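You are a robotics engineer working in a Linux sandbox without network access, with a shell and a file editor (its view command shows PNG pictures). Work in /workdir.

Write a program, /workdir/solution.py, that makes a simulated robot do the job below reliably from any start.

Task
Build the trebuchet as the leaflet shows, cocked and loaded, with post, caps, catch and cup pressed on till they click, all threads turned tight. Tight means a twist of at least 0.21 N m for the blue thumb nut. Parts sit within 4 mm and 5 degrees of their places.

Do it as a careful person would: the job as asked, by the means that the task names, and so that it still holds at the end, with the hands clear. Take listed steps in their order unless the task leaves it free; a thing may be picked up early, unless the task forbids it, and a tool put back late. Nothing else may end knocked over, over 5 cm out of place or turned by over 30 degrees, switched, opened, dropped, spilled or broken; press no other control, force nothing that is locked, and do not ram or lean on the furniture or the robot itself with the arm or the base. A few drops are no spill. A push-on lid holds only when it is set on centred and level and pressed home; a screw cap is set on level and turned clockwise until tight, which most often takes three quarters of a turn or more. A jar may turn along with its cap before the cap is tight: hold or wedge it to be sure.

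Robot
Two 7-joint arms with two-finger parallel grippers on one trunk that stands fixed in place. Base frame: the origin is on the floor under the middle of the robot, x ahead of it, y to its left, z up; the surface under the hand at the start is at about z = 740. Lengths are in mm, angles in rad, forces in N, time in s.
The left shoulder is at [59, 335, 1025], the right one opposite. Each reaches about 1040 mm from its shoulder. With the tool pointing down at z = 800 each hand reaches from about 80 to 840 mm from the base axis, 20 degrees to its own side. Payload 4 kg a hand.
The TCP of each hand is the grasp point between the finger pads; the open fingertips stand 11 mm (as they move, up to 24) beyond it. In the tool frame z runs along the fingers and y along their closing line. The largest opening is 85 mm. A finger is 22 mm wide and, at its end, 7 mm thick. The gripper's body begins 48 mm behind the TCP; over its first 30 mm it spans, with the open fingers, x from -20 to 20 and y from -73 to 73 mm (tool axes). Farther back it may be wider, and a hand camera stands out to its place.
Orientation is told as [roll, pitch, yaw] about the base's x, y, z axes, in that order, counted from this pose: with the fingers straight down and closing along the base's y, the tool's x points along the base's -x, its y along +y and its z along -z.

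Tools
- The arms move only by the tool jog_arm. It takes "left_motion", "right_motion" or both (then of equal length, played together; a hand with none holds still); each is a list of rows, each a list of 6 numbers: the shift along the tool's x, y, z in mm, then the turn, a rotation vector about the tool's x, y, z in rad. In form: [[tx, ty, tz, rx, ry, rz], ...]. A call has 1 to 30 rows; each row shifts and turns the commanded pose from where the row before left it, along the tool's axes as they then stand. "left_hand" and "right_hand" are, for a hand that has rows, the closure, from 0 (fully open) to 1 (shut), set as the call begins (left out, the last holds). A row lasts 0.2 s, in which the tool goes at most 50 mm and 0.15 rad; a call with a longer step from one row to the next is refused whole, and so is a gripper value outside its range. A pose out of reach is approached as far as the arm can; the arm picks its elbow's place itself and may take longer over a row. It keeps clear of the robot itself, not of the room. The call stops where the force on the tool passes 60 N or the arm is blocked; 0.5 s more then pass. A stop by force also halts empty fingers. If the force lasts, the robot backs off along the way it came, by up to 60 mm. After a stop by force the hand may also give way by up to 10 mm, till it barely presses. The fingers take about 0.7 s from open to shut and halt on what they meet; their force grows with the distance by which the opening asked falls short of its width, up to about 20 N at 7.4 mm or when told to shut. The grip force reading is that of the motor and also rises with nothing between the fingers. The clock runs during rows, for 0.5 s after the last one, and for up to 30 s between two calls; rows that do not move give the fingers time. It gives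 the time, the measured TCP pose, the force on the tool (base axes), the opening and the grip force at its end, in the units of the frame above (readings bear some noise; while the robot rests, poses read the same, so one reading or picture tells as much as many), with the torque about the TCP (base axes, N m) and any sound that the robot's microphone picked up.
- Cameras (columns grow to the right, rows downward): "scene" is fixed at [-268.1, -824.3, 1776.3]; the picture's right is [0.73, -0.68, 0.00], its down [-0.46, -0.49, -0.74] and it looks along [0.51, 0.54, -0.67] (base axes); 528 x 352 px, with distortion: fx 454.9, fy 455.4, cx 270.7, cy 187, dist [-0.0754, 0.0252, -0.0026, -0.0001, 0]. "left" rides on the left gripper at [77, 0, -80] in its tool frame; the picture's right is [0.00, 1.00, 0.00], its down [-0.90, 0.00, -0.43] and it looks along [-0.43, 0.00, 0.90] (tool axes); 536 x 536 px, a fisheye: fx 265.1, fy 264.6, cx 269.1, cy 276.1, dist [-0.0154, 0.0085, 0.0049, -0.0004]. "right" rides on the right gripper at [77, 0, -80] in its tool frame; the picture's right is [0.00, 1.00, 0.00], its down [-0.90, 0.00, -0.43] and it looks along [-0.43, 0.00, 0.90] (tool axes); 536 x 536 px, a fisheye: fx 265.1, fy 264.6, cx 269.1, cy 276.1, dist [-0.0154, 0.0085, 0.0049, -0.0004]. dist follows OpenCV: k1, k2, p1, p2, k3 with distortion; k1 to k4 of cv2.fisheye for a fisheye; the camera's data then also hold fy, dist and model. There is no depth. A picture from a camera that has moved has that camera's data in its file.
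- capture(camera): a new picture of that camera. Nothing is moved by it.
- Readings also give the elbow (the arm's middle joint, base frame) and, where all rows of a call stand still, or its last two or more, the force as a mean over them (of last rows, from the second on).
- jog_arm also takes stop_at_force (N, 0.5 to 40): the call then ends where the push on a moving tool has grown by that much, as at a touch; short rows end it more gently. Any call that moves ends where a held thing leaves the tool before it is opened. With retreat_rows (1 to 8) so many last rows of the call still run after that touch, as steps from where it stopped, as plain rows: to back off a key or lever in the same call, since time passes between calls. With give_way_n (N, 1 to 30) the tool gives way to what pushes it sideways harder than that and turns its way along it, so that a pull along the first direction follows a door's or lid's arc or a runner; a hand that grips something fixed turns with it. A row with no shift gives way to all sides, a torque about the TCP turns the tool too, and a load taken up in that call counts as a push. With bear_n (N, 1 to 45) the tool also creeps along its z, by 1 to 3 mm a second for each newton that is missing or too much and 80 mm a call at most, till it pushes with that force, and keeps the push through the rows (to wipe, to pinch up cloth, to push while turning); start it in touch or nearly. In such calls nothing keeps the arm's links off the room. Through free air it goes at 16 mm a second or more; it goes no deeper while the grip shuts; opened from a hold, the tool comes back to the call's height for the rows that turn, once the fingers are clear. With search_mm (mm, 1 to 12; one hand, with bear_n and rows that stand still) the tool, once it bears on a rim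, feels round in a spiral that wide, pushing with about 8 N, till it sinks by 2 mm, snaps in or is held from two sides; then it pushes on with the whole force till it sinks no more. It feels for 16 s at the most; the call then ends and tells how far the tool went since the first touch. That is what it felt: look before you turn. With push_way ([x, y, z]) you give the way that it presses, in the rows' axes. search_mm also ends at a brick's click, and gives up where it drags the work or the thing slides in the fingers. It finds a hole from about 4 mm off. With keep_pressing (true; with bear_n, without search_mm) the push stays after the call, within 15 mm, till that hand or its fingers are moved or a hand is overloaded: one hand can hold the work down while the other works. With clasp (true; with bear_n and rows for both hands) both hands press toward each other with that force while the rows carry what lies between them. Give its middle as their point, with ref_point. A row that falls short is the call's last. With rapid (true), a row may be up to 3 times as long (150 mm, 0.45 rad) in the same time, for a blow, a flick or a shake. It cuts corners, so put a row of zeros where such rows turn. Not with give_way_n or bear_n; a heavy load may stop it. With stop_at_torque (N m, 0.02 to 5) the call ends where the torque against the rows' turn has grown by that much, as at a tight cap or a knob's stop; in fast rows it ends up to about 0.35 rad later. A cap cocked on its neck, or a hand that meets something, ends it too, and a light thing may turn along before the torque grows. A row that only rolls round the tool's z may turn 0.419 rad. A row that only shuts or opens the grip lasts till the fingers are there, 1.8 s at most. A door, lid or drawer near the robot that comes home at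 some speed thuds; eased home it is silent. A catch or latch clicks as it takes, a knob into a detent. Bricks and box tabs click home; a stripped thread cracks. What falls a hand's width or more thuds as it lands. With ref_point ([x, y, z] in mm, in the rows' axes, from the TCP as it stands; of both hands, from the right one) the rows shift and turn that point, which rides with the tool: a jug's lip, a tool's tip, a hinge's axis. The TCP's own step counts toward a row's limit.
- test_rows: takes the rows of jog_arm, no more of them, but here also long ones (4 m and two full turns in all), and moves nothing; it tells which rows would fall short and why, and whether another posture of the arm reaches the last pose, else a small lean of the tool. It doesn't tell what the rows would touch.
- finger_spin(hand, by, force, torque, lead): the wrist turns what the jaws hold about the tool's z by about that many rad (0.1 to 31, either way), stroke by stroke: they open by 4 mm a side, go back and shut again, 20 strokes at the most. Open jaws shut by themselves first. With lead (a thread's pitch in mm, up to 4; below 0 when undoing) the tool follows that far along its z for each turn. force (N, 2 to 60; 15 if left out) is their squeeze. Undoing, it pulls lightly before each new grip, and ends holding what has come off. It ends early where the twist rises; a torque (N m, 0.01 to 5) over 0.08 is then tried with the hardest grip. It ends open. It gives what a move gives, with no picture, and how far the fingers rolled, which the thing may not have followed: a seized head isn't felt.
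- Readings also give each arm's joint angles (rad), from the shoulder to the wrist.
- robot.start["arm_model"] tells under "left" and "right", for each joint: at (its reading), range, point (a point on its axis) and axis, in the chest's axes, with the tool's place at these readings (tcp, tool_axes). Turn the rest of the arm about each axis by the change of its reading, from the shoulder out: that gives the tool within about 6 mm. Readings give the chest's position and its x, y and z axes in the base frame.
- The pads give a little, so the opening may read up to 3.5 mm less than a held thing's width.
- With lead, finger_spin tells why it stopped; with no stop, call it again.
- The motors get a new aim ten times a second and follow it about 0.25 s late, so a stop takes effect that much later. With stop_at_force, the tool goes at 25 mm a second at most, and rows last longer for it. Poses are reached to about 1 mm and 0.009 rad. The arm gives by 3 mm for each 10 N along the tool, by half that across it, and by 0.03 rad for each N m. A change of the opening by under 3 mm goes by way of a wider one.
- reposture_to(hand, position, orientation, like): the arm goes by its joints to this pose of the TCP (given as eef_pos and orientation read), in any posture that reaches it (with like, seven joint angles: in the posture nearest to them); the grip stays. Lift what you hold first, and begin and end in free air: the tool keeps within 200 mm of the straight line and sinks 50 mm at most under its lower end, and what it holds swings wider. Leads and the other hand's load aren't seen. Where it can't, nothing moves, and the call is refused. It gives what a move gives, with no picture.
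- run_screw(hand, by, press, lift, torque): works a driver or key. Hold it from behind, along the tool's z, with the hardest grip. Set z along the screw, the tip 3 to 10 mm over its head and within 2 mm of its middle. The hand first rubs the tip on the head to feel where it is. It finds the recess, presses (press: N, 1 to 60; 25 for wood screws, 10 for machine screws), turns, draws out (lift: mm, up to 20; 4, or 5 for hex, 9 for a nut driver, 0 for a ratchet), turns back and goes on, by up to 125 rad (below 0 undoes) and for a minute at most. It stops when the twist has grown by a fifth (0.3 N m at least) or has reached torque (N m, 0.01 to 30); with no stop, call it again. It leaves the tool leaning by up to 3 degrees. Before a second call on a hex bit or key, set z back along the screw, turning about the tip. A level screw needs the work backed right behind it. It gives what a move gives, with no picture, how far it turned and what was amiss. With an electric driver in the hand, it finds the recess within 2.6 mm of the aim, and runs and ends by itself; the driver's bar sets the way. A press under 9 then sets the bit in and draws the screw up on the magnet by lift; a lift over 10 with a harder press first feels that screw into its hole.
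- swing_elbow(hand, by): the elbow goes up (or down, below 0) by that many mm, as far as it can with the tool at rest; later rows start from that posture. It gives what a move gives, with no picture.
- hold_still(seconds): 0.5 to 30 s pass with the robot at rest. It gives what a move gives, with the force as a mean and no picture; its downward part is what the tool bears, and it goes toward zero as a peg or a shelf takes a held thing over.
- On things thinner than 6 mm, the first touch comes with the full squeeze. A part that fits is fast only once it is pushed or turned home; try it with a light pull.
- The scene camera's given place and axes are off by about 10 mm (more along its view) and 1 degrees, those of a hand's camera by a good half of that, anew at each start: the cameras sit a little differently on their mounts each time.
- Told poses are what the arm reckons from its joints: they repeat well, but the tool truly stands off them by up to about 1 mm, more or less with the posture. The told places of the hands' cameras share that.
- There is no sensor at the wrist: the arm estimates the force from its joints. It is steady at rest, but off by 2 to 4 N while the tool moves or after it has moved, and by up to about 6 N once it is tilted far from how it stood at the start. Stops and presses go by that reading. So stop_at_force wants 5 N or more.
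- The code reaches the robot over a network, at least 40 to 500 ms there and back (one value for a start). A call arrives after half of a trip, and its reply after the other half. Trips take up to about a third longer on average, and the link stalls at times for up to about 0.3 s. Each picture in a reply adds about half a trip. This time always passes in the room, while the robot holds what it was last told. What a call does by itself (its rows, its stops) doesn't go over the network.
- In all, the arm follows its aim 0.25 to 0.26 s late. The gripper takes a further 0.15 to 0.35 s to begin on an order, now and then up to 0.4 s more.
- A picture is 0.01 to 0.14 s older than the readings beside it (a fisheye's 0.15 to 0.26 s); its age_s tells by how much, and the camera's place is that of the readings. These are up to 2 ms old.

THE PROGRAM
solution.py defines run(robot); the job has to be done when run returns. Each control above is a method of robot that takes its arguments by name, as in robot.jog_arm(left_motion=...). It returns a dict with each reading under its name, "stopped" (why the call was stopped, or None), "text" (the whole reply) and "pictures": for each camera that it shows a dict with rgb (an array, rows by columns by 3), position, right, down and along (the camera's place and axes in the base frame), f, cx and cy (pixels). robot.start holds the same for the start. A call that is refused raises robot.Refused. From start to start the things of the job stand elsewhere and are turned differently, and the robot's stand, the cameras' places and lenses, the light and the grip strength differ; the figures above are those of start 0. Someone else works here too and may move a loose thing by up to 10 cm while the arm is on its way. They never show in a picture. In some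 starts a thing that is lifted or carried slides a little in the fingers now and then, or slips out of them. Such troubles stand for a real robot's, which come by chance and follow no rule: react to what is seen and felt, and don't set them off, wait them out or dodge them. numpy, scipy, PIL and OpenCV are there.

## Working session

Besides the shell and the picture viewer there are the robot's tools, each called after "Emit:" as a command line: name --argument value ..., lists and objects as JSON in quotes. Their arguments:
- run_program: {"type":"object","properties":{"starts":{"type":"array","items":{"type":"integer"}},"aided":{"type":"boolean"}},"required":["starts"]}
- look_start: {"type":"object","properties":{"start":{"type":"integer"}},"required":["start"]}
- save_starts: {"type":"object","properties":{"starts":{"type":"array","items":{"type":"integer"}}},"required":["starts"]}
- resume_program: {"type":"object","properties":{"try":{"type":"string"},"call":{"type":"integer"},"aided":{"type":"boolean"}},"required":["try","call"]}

Start 0 reads:
clock: 0.0
left_eef_pos: [421.6, 182.6, 1078.5]
left_orientation: [0.0, -0.002, 0.0]
left_force: [0.0, 0.0, 0.0]
left_torque: [0.0, 0.0, 0.0]
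left_opening: 85.2
left_grasp_force: 0.0
left_joint angles: [-0.14, 0.253, -0.682, 1.522, 0.161, 1.422, 2.592]
left_elbow: [159.8, 351.0, 1433.0]
right_eef_pos: [500.3, -213.4, 1046.9]
right_orientation: [0.0, -0.002, -0.002]
right_force: [0.0, 0.0, 0.0]
right_torque: [0.0, 0.0, 0.0]
right_opening: 85.2
right_grasp_force: 0.0
right_joint angles: [-0.346, 0.539, -1.021, 1.391, 0.459, 1.457, 2.48]
right_elbow: [256.0, -409.0, 1389.0]
chest position: [-0.1, 0.0, 1024.9]
chest axes: [[1.0, 0.0, 0.0], [0.0, 1.0, 0.0], [0.0, 0.0, 1.0]]
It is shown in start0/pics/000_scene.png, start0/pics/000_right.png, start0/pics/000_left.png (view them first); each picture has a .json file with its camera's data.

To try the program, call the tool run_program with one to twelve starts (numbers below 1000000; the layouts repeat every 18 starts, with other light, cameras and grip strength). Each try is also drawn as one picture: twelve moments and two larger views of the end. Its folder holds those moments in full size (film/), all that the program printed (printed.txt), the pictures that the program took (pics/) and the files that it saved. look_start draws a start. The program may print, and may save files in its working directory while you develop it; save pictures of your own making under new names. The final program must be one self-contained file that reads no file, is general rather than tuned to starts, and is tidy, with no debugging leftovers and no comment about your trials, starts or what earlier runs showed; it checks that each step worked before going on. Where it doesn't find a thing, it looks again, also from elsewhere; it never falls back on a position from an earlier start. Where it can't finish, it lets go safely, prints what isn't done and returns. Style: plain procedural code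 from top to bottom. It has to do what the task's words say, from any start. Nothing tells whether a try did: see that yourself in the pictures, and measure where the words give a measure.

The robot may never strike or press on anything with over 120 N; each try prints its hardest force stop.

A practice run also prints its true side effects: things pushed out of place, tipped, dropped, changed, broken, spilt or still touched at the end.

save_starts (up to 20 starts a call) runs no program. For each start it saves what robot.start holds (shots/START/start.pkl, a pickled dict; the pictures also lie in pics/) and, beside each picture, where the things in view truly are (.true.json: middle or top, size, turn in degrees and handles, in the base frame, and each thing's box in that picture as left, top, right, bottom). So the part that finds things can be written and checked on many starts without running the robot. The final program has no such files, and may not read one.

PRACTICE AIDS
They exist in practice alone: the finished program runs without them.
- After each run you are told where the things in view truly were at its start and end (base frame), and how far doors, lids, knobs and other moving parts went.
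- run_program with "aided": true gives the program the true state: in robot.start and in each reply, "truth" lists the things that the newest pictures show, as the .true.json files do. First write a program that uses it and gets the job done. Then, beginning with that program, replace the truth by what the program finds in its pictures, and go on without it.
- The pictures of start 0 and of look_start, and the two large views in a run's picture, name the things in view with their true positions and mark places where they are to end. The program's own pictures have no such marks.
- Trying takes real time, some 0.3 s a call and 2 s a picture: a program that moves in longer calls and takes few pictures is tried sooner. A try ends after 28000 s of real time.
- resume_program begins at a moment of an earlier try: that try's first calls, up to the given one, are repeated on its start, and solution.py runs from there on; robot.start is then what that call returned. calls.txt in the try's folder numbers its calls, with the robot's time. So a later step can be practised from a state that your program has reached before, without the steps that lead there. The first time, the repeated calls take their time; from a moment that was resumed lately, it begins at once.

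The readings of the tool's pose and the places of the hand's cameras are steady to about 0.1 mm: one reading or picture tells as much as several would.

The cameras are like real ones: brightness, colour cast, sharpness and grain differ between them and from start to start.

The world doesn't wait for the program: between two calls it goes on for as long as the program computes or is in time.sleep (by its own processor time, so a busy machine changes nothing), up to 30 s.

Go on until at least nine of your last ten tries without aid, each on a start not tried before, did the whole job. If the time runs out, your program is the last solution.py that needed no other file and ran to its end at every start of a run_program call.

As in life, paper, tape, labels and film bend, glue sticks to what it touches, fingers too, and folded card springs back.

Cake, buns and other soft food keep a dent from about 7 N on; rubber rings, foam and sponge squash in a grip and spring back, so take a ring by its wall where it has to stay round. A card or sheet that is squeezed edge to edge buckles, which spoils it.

```bash
cd /workdir; ls -laR . | head -50; nproc; free -g; python3 -c "import cv2, scipy, numpy; print(cv2.__version__, scipy.__version__, numpy.__version__)"
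```

```text
.:
total 16
drwxr-xr-x  4 agent agent 4096 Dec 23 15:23 .
drwxr-xr-x 22 root  root  4096 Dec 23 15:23 ..
drwxr-xr-x  2 agent agent 4096 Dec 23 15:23 pics
drwxr-xr-x  3 agent agent 4096 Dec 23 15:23 start0

./pics:
total 8
drwxr-xr-x 2 agent agent 4096 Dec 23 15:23 .
drwxr-xr-x 4 agent agent 4096 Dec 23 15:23 ..

./start0:
total 12
drwxr-xr-x 3 agent agent 4096 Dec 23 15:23 .
drwxr-xr-x 4 agent agent 4096 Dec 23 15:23 ..
drwxr-xr-x 2 agent agent 4096 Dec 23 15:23 pics

./start0/pics:
total 1144
drwxr-xr-x 2 agent agent   4096 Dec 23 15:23 .
drwxr-xr-x 3 agent agent   4096 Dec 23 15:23 ..
-rw-r--r-- 1 agent agent    270 Jan  1  1970 000_left.json
-rw-r--r-- 1 agent agent 442946 Jan  1  1970 000_left.png
-rw-r--r-- 1 agent agent    272 Jan  1  1970 000_right.json
-rw-r--r-- 1 agent agent 426051 Jan  1  1970 000_right.png
-rw-r--r-- 1 agent agent    278 Jan  1  1970 000_scene.json
-rw-r--r-- 1 agent agent 273344 Jan  1  1970 000_scene.png
2
               total        used        free      shared  buff/cache   available
Mem:               3           0           3           0           0           3
Swap:              0           0           0
4.12.0 1.16.1 2.3.5
```

View /workdir/start0/pics/000_scene.png

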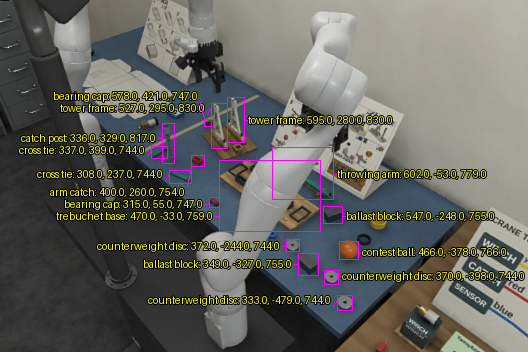

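View /workdir/start0/pics/000_right.png

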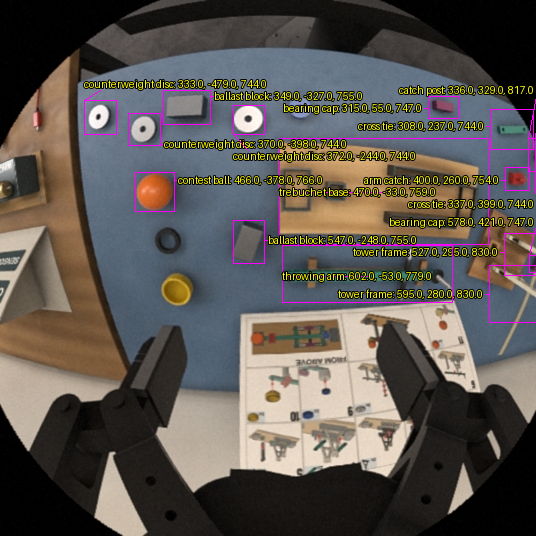

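View /workdir/start0/pics/000_left.png

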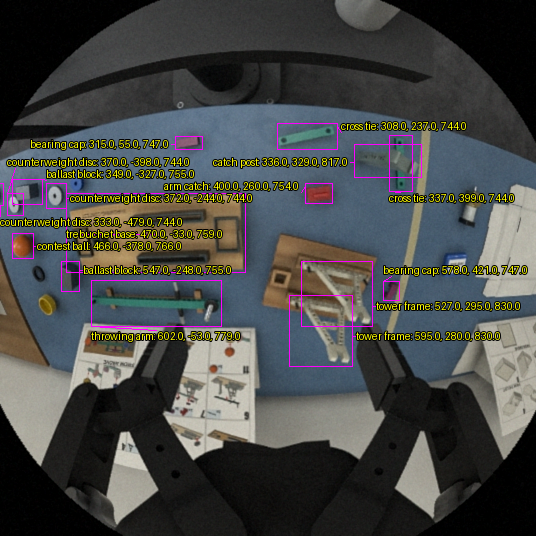

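Emit:
save_starts --starts '[0,1,2,3,4,5,6,7,8,9,10,11,12,13,14,15,16,17]'

```text
shots/0: start.pkl, pics/000_scene.true.json, pics/000_right.true.json, pics/000_left.true.json
shots/1: start.pkl, pics/000_scene.true.json, pics/000_right.true.json, pics/000_left.true.json
shots/2: start.pkl, pics/000_scene.true.json, pics/000_right.true.json, pics/000_left.true.json
shots/3: start.pkl, pics/000_scene.true.json, pics/000_right.true.json, pics/000_left.true.json
shots/4: start.pkl, pics/000_scene.true.json, pics/000_right.true.json, pics/000_left.true.json
shots/5: start.pkl, pics/000_scene.true.json, pics/000_right.true.json, pics/000_left.true.json
shots/6: start.pkl, pics/000_scene.true.json, pics/000_right.true.json, pics/000_left.true.json
shots/7: start.pkl, pics/000_scene.true.json, pics/000_right.true.json, pics/000_left.true.json
shots/8: start.pkl, pics/000_scene.true.json, pics/000_right.true.json, pics/000_left.true.json
shots/9: start.pkl, pics/000_scene.true.json, pics/000_right.true.json, pics/000_left.true.json
shots/10: start.pkl, pics/000_scene.true.json, pics/000_right.true.json, pics/000_left.true.json
shots/11: start.pkl, pics/000_scene.true.json, pics/000_right.true.json, pics/000_left.true.json
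shots/12: start.pkl, pics/000_scene.true.json, pics/000_right.true.json, pics/000_left.true.json
shots/13: start.pkl, pics/000_scene.true.json, pics/000_right.true.json, pics/000_left.true.json
shots/14: start.pkl, pics/000_scene.true.json, pics/000_right.true.json, pics/000_left.true.json
shots/15: start.pkl, pics/000_scene.true.json, pics/000_right.true.json, pics/000_left.true.json
shots/16: start.pkl, pics/000_scene.true.json, pics/000_right.true.json, pics/000_left.true.json
shots/17: start.pkl, pics/000_scene.true.json, pics/000_right.true.json, pics/000_left.true.json
```

```bash
cd /workdir; cat start0/pics/*.json; pip list 2>/dev/null
```

```text
{"position": [345.1, 182.4, 1158.0], "right": [0.0003, 1.0, 0.0011], "down": [0.9025, -0.0007, 0.4306], "along": [0.4306, 0.0009, -0.9025], "f": 265.1, "cx": 269.1, "cy": 276.1, "fy": 264.6, "dist": [-0.0154, 0.0085, 0.0049, -0.0004], "model": "fisheye", "age_s": 0.236}{"position": [423.1, -213.3, 1126.4], "right": [0.0015, 1.0, 0.0003], "down": [0.9018, -0.0015, 0.4322], "along": [0.4322, -0.0005, -0.9018], "f": 265.1, "cx": 269.1, "cy": 276.1, "fy": 264.6, "dist": [-0.0154, 0.0085, 0.0049, -0.0004], "model": "fisheye", "age_s": 0.186}{"position": [-268.1, -824.3, 1776.3], "right": [0.7306, -0.6828, 0.0], "down": [-0.4591, -0.4913, -0.7401], "along": [0.5053, 0.5408, -0.6725], "f": 454.9, "cx": 270.7, "cy": 187.0, "fy": 455.4, "dist": [-0.0754, 0.0252, -0.0026, -0.0001, 0], "model": "radial", "age_s": 0.017}
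```

```bash
cd /workdir; ls -la shots/0 shots/0/pics; cat shots/0/pics/000_scene.true.json; echo; python3 -c "
import pickle
d=pickle.load(open('shots/0/start.pkl','rb'))
for k,v in d.items():
    if k=='pictures':
        for c,p in v.items(): print(c,{a:(b.shape if hasattr(b,'shape') else b) for a,b in p.items()})
    else: print(k,v)
"; python3 -V; ls $(python3 -c "import numpy,os;print(os.path.dirname(os.path.dirname(numpy.__file__)))"); which gcc g++ cc
```

```text
shots/0:
total 2248
drwxr-xr-x  3 agent agent    4096 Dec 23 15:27 .
drwxr-xr-x 20 agent agent    4096 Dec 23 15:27 ..
drwxr-xr-x  2 agent agent    4096 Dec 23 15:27 pics
-rw-r--r--  1 agent agent 2286265 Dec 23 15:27 start.pkl

shots/0/pics:
total 1132
drwxr-xr-x 2 agent agent   4096 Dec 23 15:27 .
drwxr-xr-x 3 agent agent   4096 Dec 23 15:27 ..
-rw-r--r-- 1 agent agent    270 Jan  1  1970 000_left.json
-rw-r--r-- 1 agent agent 440034 Jan  1  1970 000_left.png
-rw-r--r-- 1 agent agent   2757 Jan  1  1970 000_left.true.json
-rw-r--r-- 1 agent agent    272 Jan  1  1970 000_right.json
-rw-r--r-- 1 agent agent 418404 Jan  1  1970 000_right.png
-rw-r--r-- 1 agent agent   2769 Jan  1  1970 000_right.true.json
-rw-r--r-- 1 agent agent    278 Jan  1  1970 000_scene.json
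-rw-r--r-- 1 agent agent 258655 Jan  1  1970 000_scene.png
-rw-r--r-- 1 agent agent   2771 Jan  1  1970 000_scene.true.json
{"time_s": 0.0, "things": [{"name": "trebuchet base", "centre": [470.0, -33.0, 759.0], "size": [340.0, 130.0, 39.0], "yaw": -89.0, "tilt": 0, "foot_top_z": [740.0, 779.0], "box": [219, 160, 320, 231]}, {"name": "ballast block", "centre": [547.0, -248.0, 755.0], "size": [30.0, 50.0, 30.0], "yaw": 70.0, "tilt": 0, "foot_top_z": [740.0, 770.0], "box": [323, 206, 342, 223]}, {"name": "ballast block", "centre": [349.0, -327.0, 755.0], "size": [30.0, 50.0, 30.0], "yaw": -5.0, "tilt": 0, "foot_top_z": [740.0, 770.0], "box": [298, 253, 318, 275]}, {"name": "tower frame", "centre": [527.0, 295.0, 830.0], "size": [120.0, 8.0, 160.0], "yaw": -103.0, "tilt": 0, "foot_top_z": [750.0, 910.0], "box": [211, 103, 227, 148]}, {"name": "tower frame", "centre": [595.0, 280.0, 830.0], "size": [120.0, 8.0, 160.0], "yaw": -103.0, "tilt": 0, "foot_top_z": [750.0, 910.0], "box": [227, 97, 244, 142]}, {"name": "cross tie", "centre": [337.0, 399.0, 744.0], "size": [88.0, 14.0, 9.0], "yaw": 8.0, "tilt": 0, "foot_top_z": [740.0, 749.0], "box": [151, 146, 167, 158]}, {"name": "cross tie", "centre": [308.0, 237.0, 744.0], "size": [88.0, 14.0, 9.0], "yaw": -74.0, "tilt": 0, "foot_top_z": [740.0, 749.0], "box": [169, 170, 191, 183]}, {"name": "throwing arm", "centre": [602.0, -53.0, 779.0], "size": [288.0, 94.0, 56.0], "yaw": -90.0, "tilt": 0, "foot_top_z": [751.0, 808.0], "box": [272, 147, 333, 199]}, {"name": "counterweight disc", "centre": [333.0, -479.0, 744.0], "size": [40.0, 40.0, 9.0], "yaw": 98.0, "tilt": 0, "foot_top_z": [740.0, 749.0], "box": [337, 295, 352, 310]}, {"name": "counterweight disc", "centre": [370.0, -398.0, 744.0], "size": [40.0, 40.0, 9.0], "yaw": -68.0, "tilt":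 0, "foot_top_z": [740.0, 749.0], "box": [324, 270, 338, 284]}, {"name": "counterweight disc", "centre": [372.0, -244.0, 744.0], "size": [40.0, 40.0, 9.0], "yaw": 93.0, "tilt": 0, "foot_top_z": [740.0, 749.0], "box": [286, 239, 299, 251]}, {"name": "contest ball", "centre": [466.0, -378.0, 766.0], "size": [52.0, 52.0, 52.0], "yaw": -111.0, "tilt": 0, "foot_top_z": [740.0, 792.0], "box": [339, 241, 358, 259]}, {"name": "bearing cap", "centre": [578.0, 421.0, 747.0], "size": [35.0, 15.0, 15.0], "yaw": -17.0, "tilt": 0, "foot_top_z": [740.0, 755.0], "box": [204, 119, 213, 126]}, {"name": "bearing cap", "centre": [315.0, 55.0, 747.0], "size": [35.0, 15.0, 15.0], "yaw": -86.0, "tilt": 0, "foot_top_z": [740.0, 755.0], "box": [209, 197, 219, 207]}, {"name": "catch post", "centre": [336.0, 329.0, 817.0], "size": [16.0, 31.0, 155.0], "yaw": 159.0, "tilt": 0, "foot_top_z": [740.0, 895.0], "box": [162, 123, 174, 163]}, {"name": "arm catch", "centre": [400.0, 260.0, 754.0], "size": [23.0, 38.0, 29.0], "yaw": 10.0, "tilt": 0, "foot_top_z": [740.0, 769.0], "box": [191, 155, 204, 166]}]}
stopped None
text clock: 0.0
left_eef_pos: [421.6, 182.6, 1078.5]
left_orientation: [0.0, -0.002, 0.0]
left_force: [0.0, 0.0, 0.0]
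left_torque: [0.0, 0.0, 0.0]
left_opening: 85.2
left_grasp_force: 0.0
left_joint angles: [-0.14, 0.253, -0.682, 1.522, 0.161, 1.422, 2.592]
left_elbow: [159.8, 351.0, 1433.0]
right_eef_pos: [500.3, -213.4, 1046.9]
right_orientation: [0.0, -0.002, -0.002]
right_force: [0.0, 0.0, 0.0]
right_torque: [0.0, 0.0, 0.0]
right_opening: 85.2
right_grasp_force: 0.0
right_joint angles: [-0.346, 0.539, -1.021, 1.391, 0.459, 1.457, 2.48]
right_elbow: [256.0, -409.0, 1389.0]
chest position: [-0.1, 0.0, 1024.9]
chest axes: [[1.0, 0.0, 0.0], [0.0, 1.0, 0.0], [0.0, 0.0, 1.0]]
clock 0.0
left_eef_pos [421.6, 182.6, 1078.5]
left_orientation [0.0, -0.002, 0.0]
left_force [0.0, 0.0, 0.0]
left_torque [0.0, 0.0, 0.0]
left_opening 85.2
left_grasp_force 0.0
left_joint angles [-0.14, 0.253, -0.682, 1.522, 0.161, 1.422, 2.592]
left_elbow [159.8, 351.0, 1433.0]
right_eef_pos [500.3, -213.4, 1046.9]
right_orientation [0.0, -0.002, -0.002]
right_force [0.0, 0.0, 0.0]
right_torque [0.0, 0.0, 0.0]
right_opening 85.2
right_grasp_force 0.0
right_joint angles [-0.346, 0.539, -1.021, 1.391, 0.459, 1.457, 2.48]
right_elbow [256.0, -409.0, 1389.0]
chest position [-0.1, 0.0, 1024.9]
chest axes [[1.0, 0.0, 0.0], [0.0, 1.0, 0.0], [0.0, 0.0, 1.0]]
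scene {'position': (3,), 'right': (3,), 'down': (3,), 'along': (3,), 'f': 454.9, 'cx': 270.7, 'cy': 187.0, 'fy': 455.4, 'dist': (5,), 'model': 'radial', 'age_s': 0.017, 'rgb': (352, 528, 3)}
right {'position': (3,), 'right': (3,), 'down': (3,), 'along': (3,), 'f': 265.1, 'cx': 269.1, 'cy': 276.1, 'fy': 264.6, 'dist': (4,), 'model': 'fisheye', 'age_s': 0.186, 'rgb': (536, 536, 3)}
left {'position': (3,), 'right': (3,), 'down': (3,), 'along': (3,), 'f': 265.1, 'cx': 269.1, 'cy': 276.1, 'fy': 264.6, 'dist': (4,), 'model': 'fisheye', 'age_s': 0.236, 'rgb': (536, 536, 3)}
arm_model {'left': {'at': [-0.14015, 0.25342, -0.68277, 1.5214, 0.16092, 1.42279, 2.59199], 'range': [[-3.05433, 3.05433], [-2.19911, 2.19911], [-3.05433, 3.05433], [0.03491, 2.53073], [-3.05433, 3.05433], [-2.04204, 2.04204], [-3.05433, 3.05433]], 'point': [[60.0, 330.0, -128.4], [59.3, 335.3, 0.0], [110.6, 349.0, 203.7], [159.7, 350.9, 408.3], [332.2, 237.7, 378.8], [421.5, 182.7, 363.3], [421.5, 182.5, 195.8]], 'axis': [[0.0, 0.0, -1.0], [-0.1398, 0.9902, 0.0], [0.2483, 0.035, 0.968], [0.4963, 0.8536, -0.1582], [0.8431, -0.5174, -0.1466], [0.523, 0.8523, 0.0003], [0.0009, -0.0002, -1.0]], 'slides': [False, False, False, False, False, False, False], 'tcp': [421.7, 182.5, 53.8], 'tool_axes': [[-1.0, 0.0008, -0.0009], [0.0008, 1.0, -0.0002], [0.0009, -0.0002, -1.0]]}, 'right': {'at': [-0.34505, 0.53966, -1.02032, 1.3919, 0.45832, 1.45735, 2.48011], 'range': [[-3.05433, 3.05433], [-2.19911, 2.19911], [-3.05433, 3.05433], [0.03491, 2.53073], [-3.05433, 3.05433], [-2.04204, 2.04204], [-3.05433, 3.05433]], 'point': [[60.0, -330.0, -128.4], [58.2, -335.1, 0.0], [157.8, -377.6, 180.5], [256.2, -409.5, 363.8], [416.7, -277.8, 343.2], [499.7, -213.2, 331.4], [500.0, -213.2, 163.9]], 'axis': [[0.0, 0.0, 1.0], [0.3382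, 0.9411, 0.0], [-0.4836, 0.1738, -0.8579], [-0.5111, 0.7396, 0.4379], [-0.7853, -0.6089, 0.1119], [-0.613, 0.7901, -0.002], [-0.0023, 0.0007, 1.0]], 'slides': [False, False, False, False, False, False, False], 'tcp': [500.3, -213.3, 21.9], 'tool_axes': [[-1.0, 0.0017, -0.0023], [0.0017, 1.0, -0.0007], [0.0023, -0.0007, -1.0]]}}
Python 3.13.15
OpenGL
PIL
__pycache__
absl
absl_py-2.2.2.dist-info
etils
etils-1.12.0.dist-info
fsspec
fsspec-2024.12.0.dist-info
glfw
glfw-2.10.0.dist-info
importlib_resources
importlib_resources-6.4.4.dist-info
mujoco
mujoco-3.10.0.dist-info
mujoco.libs
numpy
numpy-2.3.5.dist-info
numpy.libs
pillow-12.3.0.dist-info
pillow.libs
pyopengl-3.1.10.dist-info
scipy
scipy-1.16.1.dist-info
scipy.libs
typing_extensions-4.15.0.dist-info
typing_extensions.py
zipp
zipp-3.21.0.dist-infowhich: no gcc in (/usr/local/sbin:/usr/local/bin:/usr/sbin:/usr/bin:/sbin:/bin)
which: no g++ in (/usr/local/sbin:/usr/local/bin:/usr/sbin:/usr/bin:/sbin:/bin)
which: no cc in (/usr/local/sbin:/usr/local/bin:/usr/sbin:/usr/bin:/sbin:/bin)
```

```bash
cd /workdir; mkdir -p tmp tools; cat > tools/up.py <<'E'
import sys,cv2
# up.py in out scale [x0 y0 x1 y1]
im=cv2.imread(sys.argv[1]); s=float(sys.argv[3])
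if len(sys.argv)>4:
    x0,y0,x1,y1=map(int,sys.argv[4:8]); im=im[y0:y1,x0:x1]
cv2.imwrite(sys.argv[2],cv2.resize(im,None,fx=s,fy=s,interpolation=cv2.INTER_CUBIC))
E
python3 tools/up.py shots/0/pics/000_scene.png tmp/a.png 3; python3 tools/up.py shots/0/pics/000_left.png tmp/b.png 2.5 0 60 536 460;  python3 tools/up.py shots/0/pics/000_right.png tmp/c.png 2.5 0 40 536 480
```

```text
(no output)
```

View /workdir/tmp/a.png

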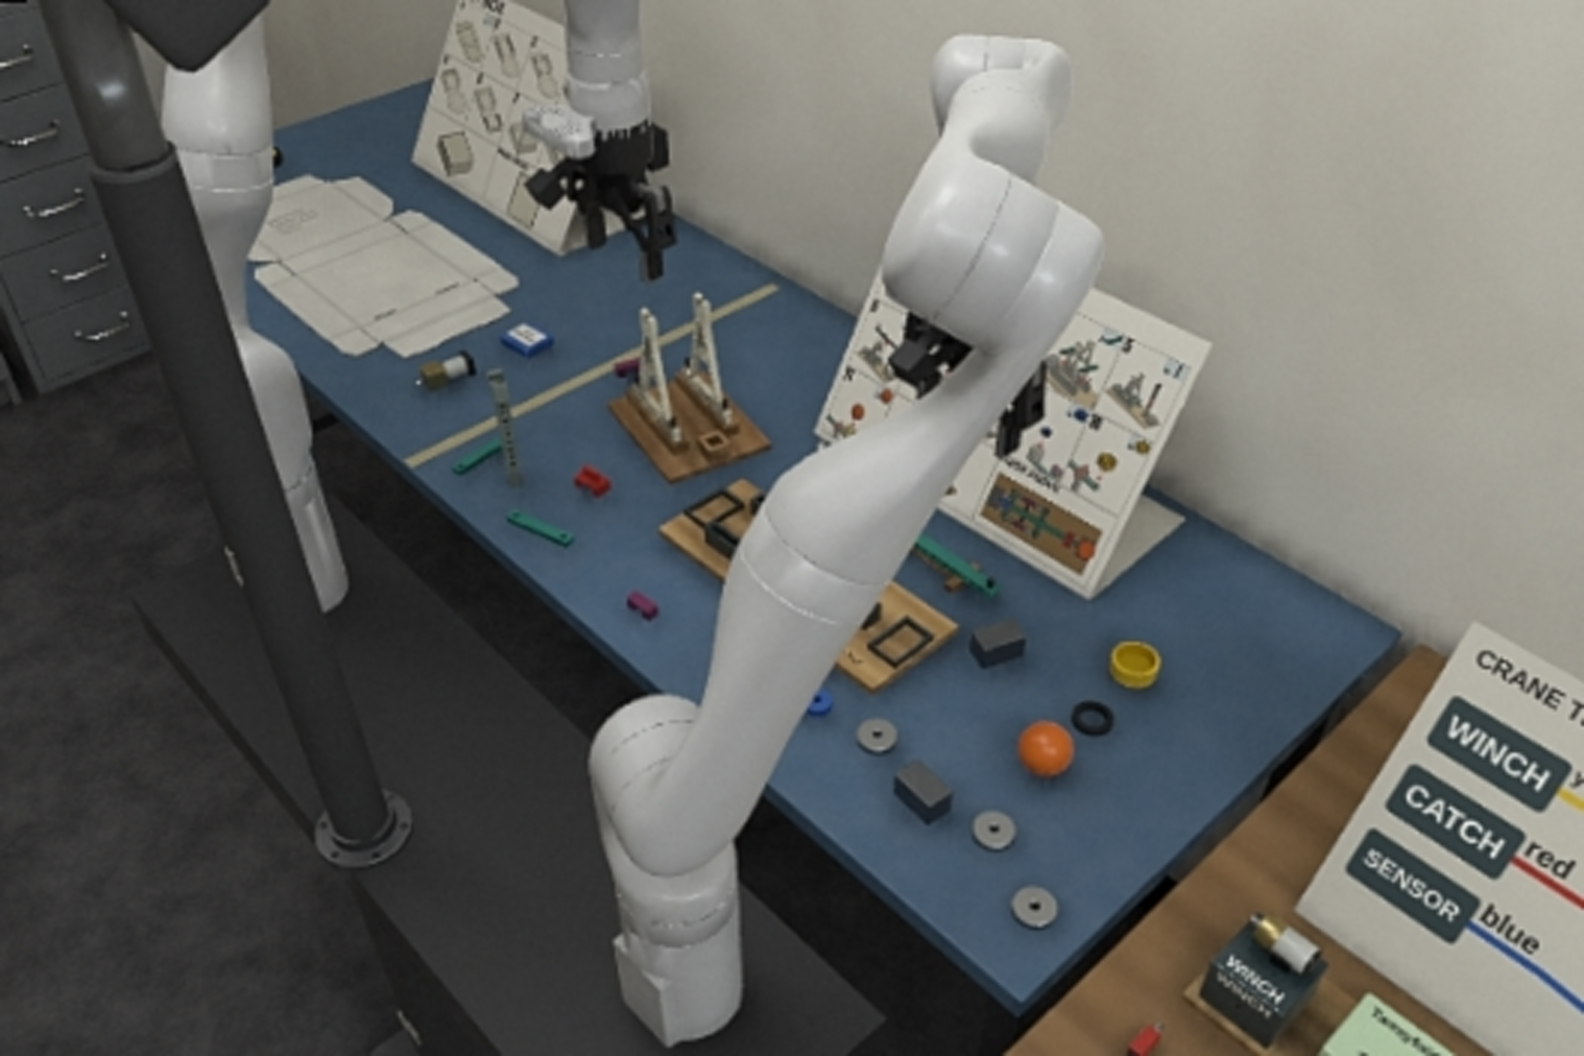

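View /workdir/tmp/b.png

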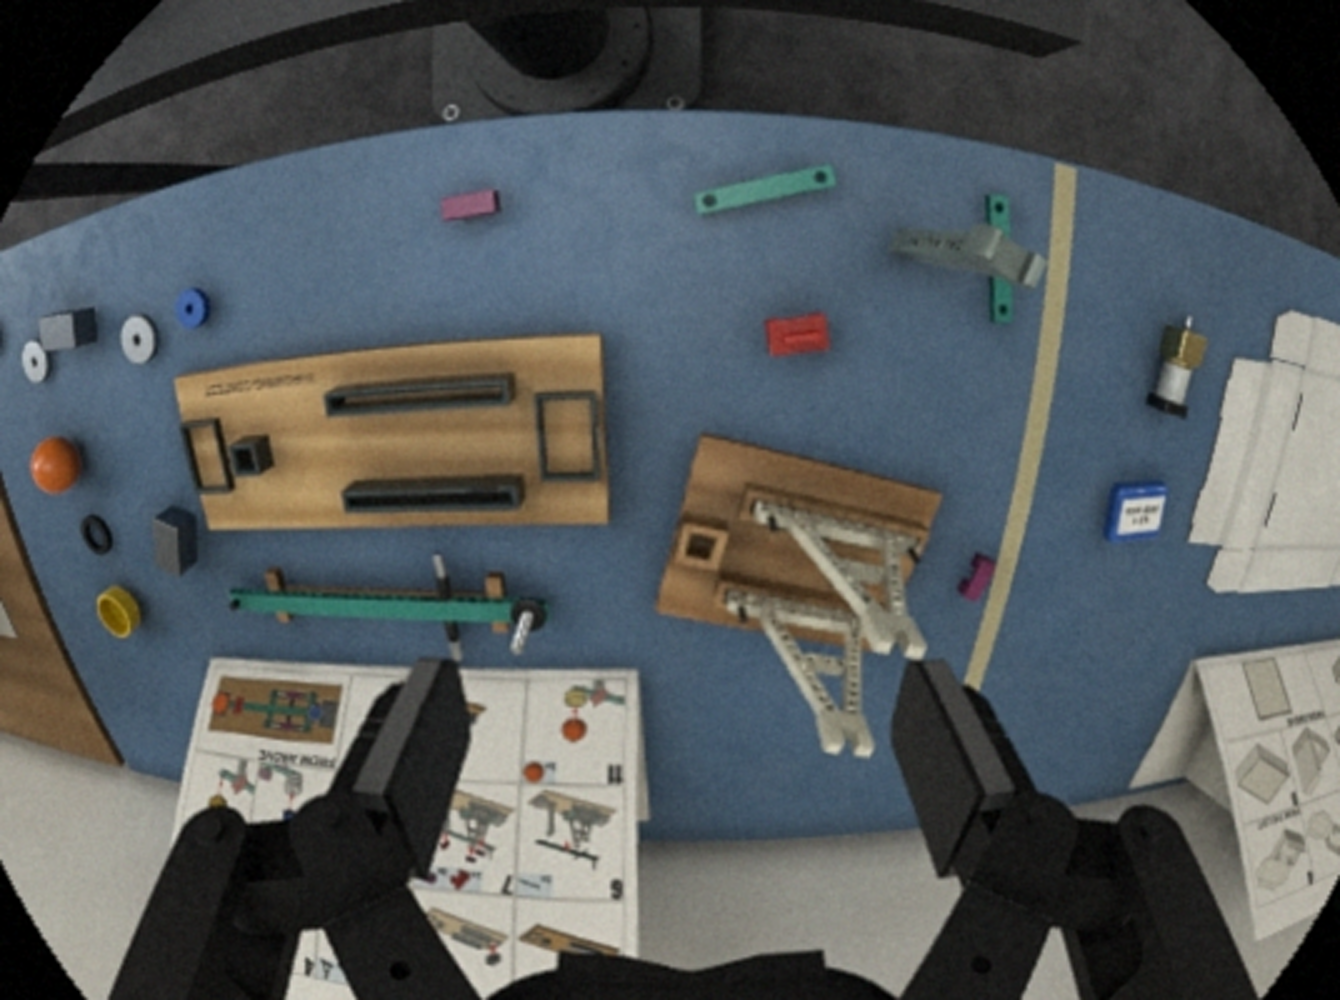

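View /workdir/tmp/c.png

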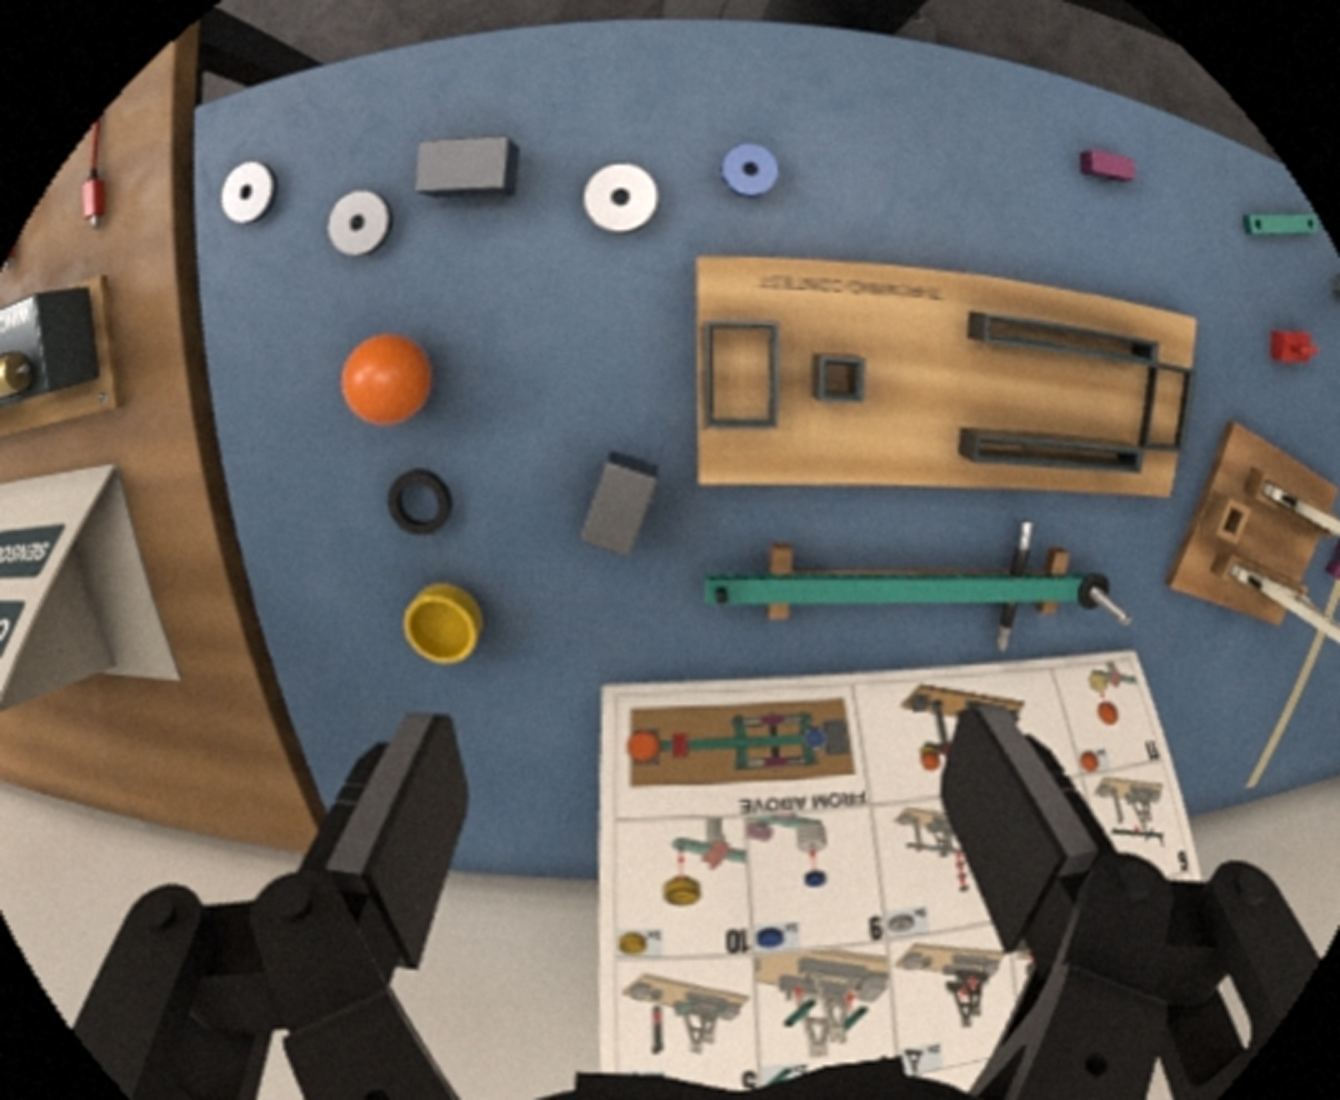

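```bash
cd /workdir; cat > tools/lay.py <<'E'
import json,sys
for s in range(18):
    th={}
    for c in ('scene','left','right'):
        for t in json.load(open(f'shots/{s}/pics/000_{c}.true.json'))['things']:
            th[(t['name'],tuple(t['centre']))]=t
    print('--',s)
    print('; '.join(f"{t['name']} {[int(v) for v in t['centre']]} y{int(t['yaw'])}"+(f" tilt{t['tilt']}" if t['tilt'] else '') for k,t in sorted(th.items())))
E
python3 tools/lay.py; python3 - <<'E'
import cv2,numpy as np
ims=[cv2.imread(f'/workdir/shots/{s}/pics/000_scene.png') for s in range(18)]
for k in range(2):
    cv2.imwrite(f'/workdir/tmp/m{k}.png',np.vstack([np.hstack(ims[k*9+r*3:k*9+r*3+3]) for r in range(3)]))
E
```

```text
-- 0
arm catch [400, 260, 754] y10; ballast block [349, -327, 755] y-5; ballast block [547, -248, 755] y70; bearing cap [315, 55, 747] y-86; bearing cap [578, 421, 747] y-17; catch post [336, 329, 817] y159; contest ball [466, -378, 766] y-111; counterweight disc [333, -479, 744] y98; counterweight disc [370, -398, 744] y-68; counterweight disc [372, -244, 744] y93; cross tie [308, 237, 744] y-74; cross tie [337, 399, 744] y8; throwing arm [602, -53, 779] y-90; tower frame [527, 295, 830] y-103; tower frame [595, 280, 830] y-103; trebuchet base [470, -33, 759] y-89
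-- 1
arm catch [533, 423, 754] y-172; ballast block [426, -387, 755] y-11; ballast block [446, -51, 755] y100; bearing cap [476, 344, 747] y-167; bearing cap [736, 169, 747] y29; catch post [441, 8, 817] y76; contest ball [589, -413, 766] y-51; counterweight disc [420, -171, 744] y-1; counterweight disc [448, -271, 744] y116; counterweight disc [722, -350, 744] y-97; cross tie [438, 100, 744] y-84; cross tie [484, 227, 744] y-143; throwing arm [699, -9, 779] y-88; tower frame [574, 298, 830] y-90; tower frame [644, 298, 830] y-90; trebuchet base [557, -50, 759] y-90
-- 2
arm catch [446, 132, 754] y-112; ballast block [474, -296, 755] y112; ballast block [525, -438, 755] y-12; bearing cap [492, 255, 747] y141; bearing cap [799, 215, 747] y40; catch post [752, 348, 817] y98; contest ball [414, -115, 766] y163; counterweight disc [431, -31, 744] y-22; counterweight disc [573, -365, 744] y148; counterweight disc [708, -300, 744] y159; cross tie [388, 254, 744] y124; cross tie [511, 425, 744] y-7; throwing arm [708, -53, 779] y-89; tower frame [581, 272, 830] y-97; tower frame [650, 264, 830] y-97; trebuchet base [564, -58, 759] y-91
-- 3
arm catch [452, 4, 754] y18; ballast block [437, -362, 755] y-151; ballast block [768, -166, 755] y36; bearing cap [445, 184, 747] y-9; bearing cap [473, 387, 747] y110; catch post [476, 84, 817] y-39; contest ball [710, -346, 766] y81; counterweight disc [476, -61, 744] y92; counterweight disc [613, -253, 744] y-65; counterweight disc [788, -285, 744] y-21; cross tie [472, 281, 744] y51; cross tie [590, 404, 744] y89; throwing arm [745, 50, 779] y-91; tower frame [675, 363, 830] y-75; tower frame [742, 381, 830] y-75; trebuchet base [595, 8, 759] y-86
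-- 4
arm catch [390, -137, 754] y-133; ballast block [398, -313, 755] y58; ballast block [427, -407, 755] y-124; bearing cap [399, -61, 747] y169; bearing cap [472, 412, 747] y130; catch post [420, 75, 817] y136; contest ball [518, -359, 766] y-137; counterweight disc [363, -235, 744] y37; counterweight disc [537, -528, 744] y53; counterweight disc [735, -436, 744] y-140; cross tie [416, 301, 744] y-113; cross tie [465, 150, 744] y-135; throwing arm [656, -78, 779] y-90; tower frame [593, 264, 830] y-99; tower frame [662, 253, 830] y-99; trebuchet base [519, -87, 759] y-89
-- 5
arm catch [511, 207, 754] y115; ballast block [476, -142, 755] y-29; ballast block [547, -512, 755] y-109; bearing cap [440, -3, 747] y73; bearing cap [805, 160, 747] y-131; catch post [690, 248, 827] y35; contest ball [676, -470, 766] y147; counterweight disc [468, -489, 744] y77; counterweight disc [728, -331, 744] y108; counterweight disc [787, -506, 744] y150; cross tie [519, 142, 744] y-145; cross tie [556, 376, 744] y-3; throwing arm [735, -113, 779] y-92; tower frame [658, 220, 830] y-87; tower frame [728, 224, 830] y-87; trebuchet base [592, -106, 759] y-92
-- 6
arm catch [597, 362, 754] y17; ballast block [545, -211, 755] y-176; ballast block [625, -167, 755] y29; bearing cap [497, 466, 747] y167; bearing cap [696, 488, 747] y168; catch post [537, 158, 817] y-159; contest ball [747, -184, 766] y-79 tilt65; counterweight disc [506, -112, 744] y131; counterweight disc [621, -307, 744] y-37; counterweight disc [821, -139, 744] y-45; cross tie [510, -20, 744] y136; cross tie [511, 275, 744] y-123; throwing arm [778, 74, 779] y-91; tower frame [708, 379, 830] y-94; tower frame [778, 375, 830] y-94; trebuchet base [645, 60, 759] y-89
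-- 7
arm catch [568, 179, 754] y-90; ballast block [493, -392, 755] y-15; ballast block [595, -333, 755] y11; bearing cap [573, 244, 747] y64; bearing cap [629, 415, 747] y-136; catch post [493, 223, 817] y-43; contest ball [555, -501, 766] y-142; counterweight disc [454, -494, 744] y-79; counterweight disc [465, -134, 744] y-174; counterweight disc [773, -434, 744] y-74; cross tie [480, 153, 744] y153; cross tie [481, 27, 744] y84; throwing arm [749, -78, 779] y-89; tower frame [683, 255, 830] y-100; tower frame [752, 243, 830] y-100; trebuchet base [589, -103, 759] y-94
-- 8
arm catch [410, 309, 754] y-163; ballast block [379, -8, 755] y-170; ballast block [725, -155, 755] y-17; bearing cap [429, 137, 747] y-87; bearing cap [663, 500, 747] y-78; catch post [429, 377, 817] y-153; contest ball [518, -379, 766] y163; counterweight disc [401, -373, 744] y-141; counterweight disc [419, 70, 744] y-111; counterweight disc [503, -161, 744] y8; cross tie [430, 233, 744] y11; cross tie [539, 415, 744] y-99; throwing arm [710, 40, 779] y-87; tower frame [607, 375, 830] y-90; tower frame [677, 375, 830] y-90; trebuchet base [571, 73, 759] y-90
-- 9
arm catch [417, 140, 754] y-148; ballast block [393, -258, 755] y179; ballast block [455, -448, 755] y169; bearing cap [429, 62, 747] y167; bearing cap [730, 217, 747] y102; catch post [645, 303, 817] y-121; contest ball [383, -128, 766] y86; counterweight disc [414, -380, 744] y-170; counterweight disc [498, -539, 744] y-33; counterweight disc [620, -302, 744] y-80; cross tie [359, 40, 744] y-122; cross tie [466, 309, 744] y-85; throwing arm [652, -103, 779] y-90; tower frame [561, 173, 830] y-88; tower frame [631, 176, 830] y-88; trebuchet base [507, -140, 759] y-89
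-- 10
arm catch [454, 2, 754] y-28; ballast block [524, -306, 755] y-86; ballast block [769, -446, 755] y-105; bearing cap [521, 413, 747] y-157; bearing cap [734, 358, 747] y122; catch post [722, 181, 817] y27; contest ball [634, -463, 766] y-177; counterweight disc [415, -69, 744] y-61; counterweight disc [486, -394, 744] y-51; counterweight disc [710, -236, 744] y-103; cross tie [428, 138, 744] y-95; cross tie [496, 171, 744] y116; throwing arm [702, -53, 779] y-90; tower frame [588, 259, 830] y-87; tower frame [658, 262, 830] y-87; trebuchet base [566, -73, 759] y-92
-- 11
arm catch [367, 346, 754] y-152; ballast block [346, -18, 755] y1; ballast block [437, -358, 755] y118; bearing cap [392, 77, 747] y163; bearing cap [731, 299, 747] y3; catch post [362, 124, 817] y-3; contest ball [699, -266, 766] y-156; counterweight disc [539, -413, 744] y105; counterweight disc [542, -232, 744] y-7; counterweight disc [626, -158, 744] y-123; cross tie [408, 268, 744] y166; cross tie [440, 352, 744] y87; throwing arm [637, 77, 778] y91 tilt3; tower frame [554, 344, 830] y-90; tower frame [624, 344, 830] y-90; trebuchet base [507, 0, 759] y-90
-- 12
arm catch [385, -26, 754] y148; ballast block [435, -426, 755] y-84; ballast block [700, -390, 755] y-150; bearing cap [409, 125, 747] y119; bearing cap [732, 295, 747] y109; catch post [427, 356, 817] y-118; contest ball [396, -147, 766] y-47; counterweight disc [456, -302, 744] y-118; counterweight disc [523, -405, 744] y99; counterweight disc [587, -456, 744] y71; cross tie [392, 205, 744] y-136; cross tie [426, 293, 744] y38; throwing arm [656, -66, 779] y-89; tower frame [525, 323, 830] y-91; tower frame [595, 322, 830] y-91; trebuchet base [520, -41, 759] y-91
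-- 13
arm catch [397, 26, 754] y-104; ballast block [390, -342, 755] y-45; ballast block [455, 6, 755] y164; bearing cap [520, 254, 747] y45; bearing cap [795, 279, 747] y-172; catch post [754, 239, 817] y102; contest ball [488, -231, 766] y92; counterweight disc [403, -202, 744] y154; counterweight disc [449, -73, 744] y-15; counterweight disc [478, -393, 744] y-25; cross tie [433, 250, 744] y-29; cross tie [478, 396, 744] y53; throwing arm [706, 39, 779] y88; tower frame [605, 332, 830] y-90; tower frame [675, 333, 830] y-90; trebuchet base [566, 16, 759] y-92
-- 14
arm catch [734, 347, 754] y-114; ballast block [482, -242, 755] y0; ballast block [595, -213, 755] y126; bearing cap [495, 164, 747] y153; bearing cap [871, 411, 747] y159; catch post [467, 112, 817] y-124; contest ball [747, -259, 766] y162; counterweight disc [504, 56, 744] y19; counterweight disc [744, -350, 744] y-134; counterweight disc [754, -161, 744] y72; cross tie [480, 338, 744] y56; cross tie [691, 514, 744] y-25; throwing arm [752, 47, 779] y-90; tower frame [577, 361, 830] y-82; tower frame [646, 370, 830] y-82; trebuchet base [616, 10, 759] y-89
-- 15
arm catch [440, 262, 754] y145; ballast block [519, -444, 755] y-152; ballast block [797, -451, 755] y173; bearing cap [439, 345, 747] y179; bearing cap [461, 191, 747] y-105; catch post [623, 124, 817] y85; contest ball [508, -298, 766] y-93; counterweight disc [590, -328, 744] y-131; counterweight disc [666, -303, 744] y13; counterweight disc [772, -293, 744] y143; cross tie [483, 107, 744] y121; cross tie [502, 381, 744] y109; throwing arm [747, -45, 779] y-88; tower frame [591, 278, 830] y-80; tower frame [660, 290, 830] y-80; trebuchet base [611, -82, 759] y-89
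-- 16
arm catch [441, 402, 754] y-30; ballast block [461, -397, 755] y-59; ballast block [527, -349, 755] y14; bearing cap [432, 246, 747] y106; bearing cap [806, 273, 747] y-155; catch post [685, 134, 817] y-6; contest ball [415, -148, 766] y137; counterweight disc [413, -483, 744] y-37; counterweight disc [524, -470, 744] y-162; counterweight disc [797, -452, 744] y103; cross tie [411, 98, 744] y45; cross tie [432, -32, 744] y-47; throwing arm [702, -53, 779] y-90; tower frame [567, 281, 830] y-69; tower frame [632, 306, 830] y-69; trebuchet base [567, -43, 759] y-92
-- 17
arm catch [437, 323, 754] y-35; ballast block [531, -397, 755] y145; ballast block [547, -482, 755] y155; bearing cap [763, 423, 747] y58; bearing cap [804, 229, 747] y72; catch post [709, 136, 817] y-150; contest ball [445, -292, 766] y-34; counterweight disc [464, -384, 744] y166; counterweight disc [579, -300, 744] y92; counterweight disc [735, -273, 744] y25; cross tie [467, -73, 744] y132; cross tie [494, 230, 744] y-106; throwing arm [734, -82, 779] y-89; tower frame [657, 275, 830] y-90; tower frame [727, 275, 830] y-90; trebuchet base [598, -49, 759] y-88
```

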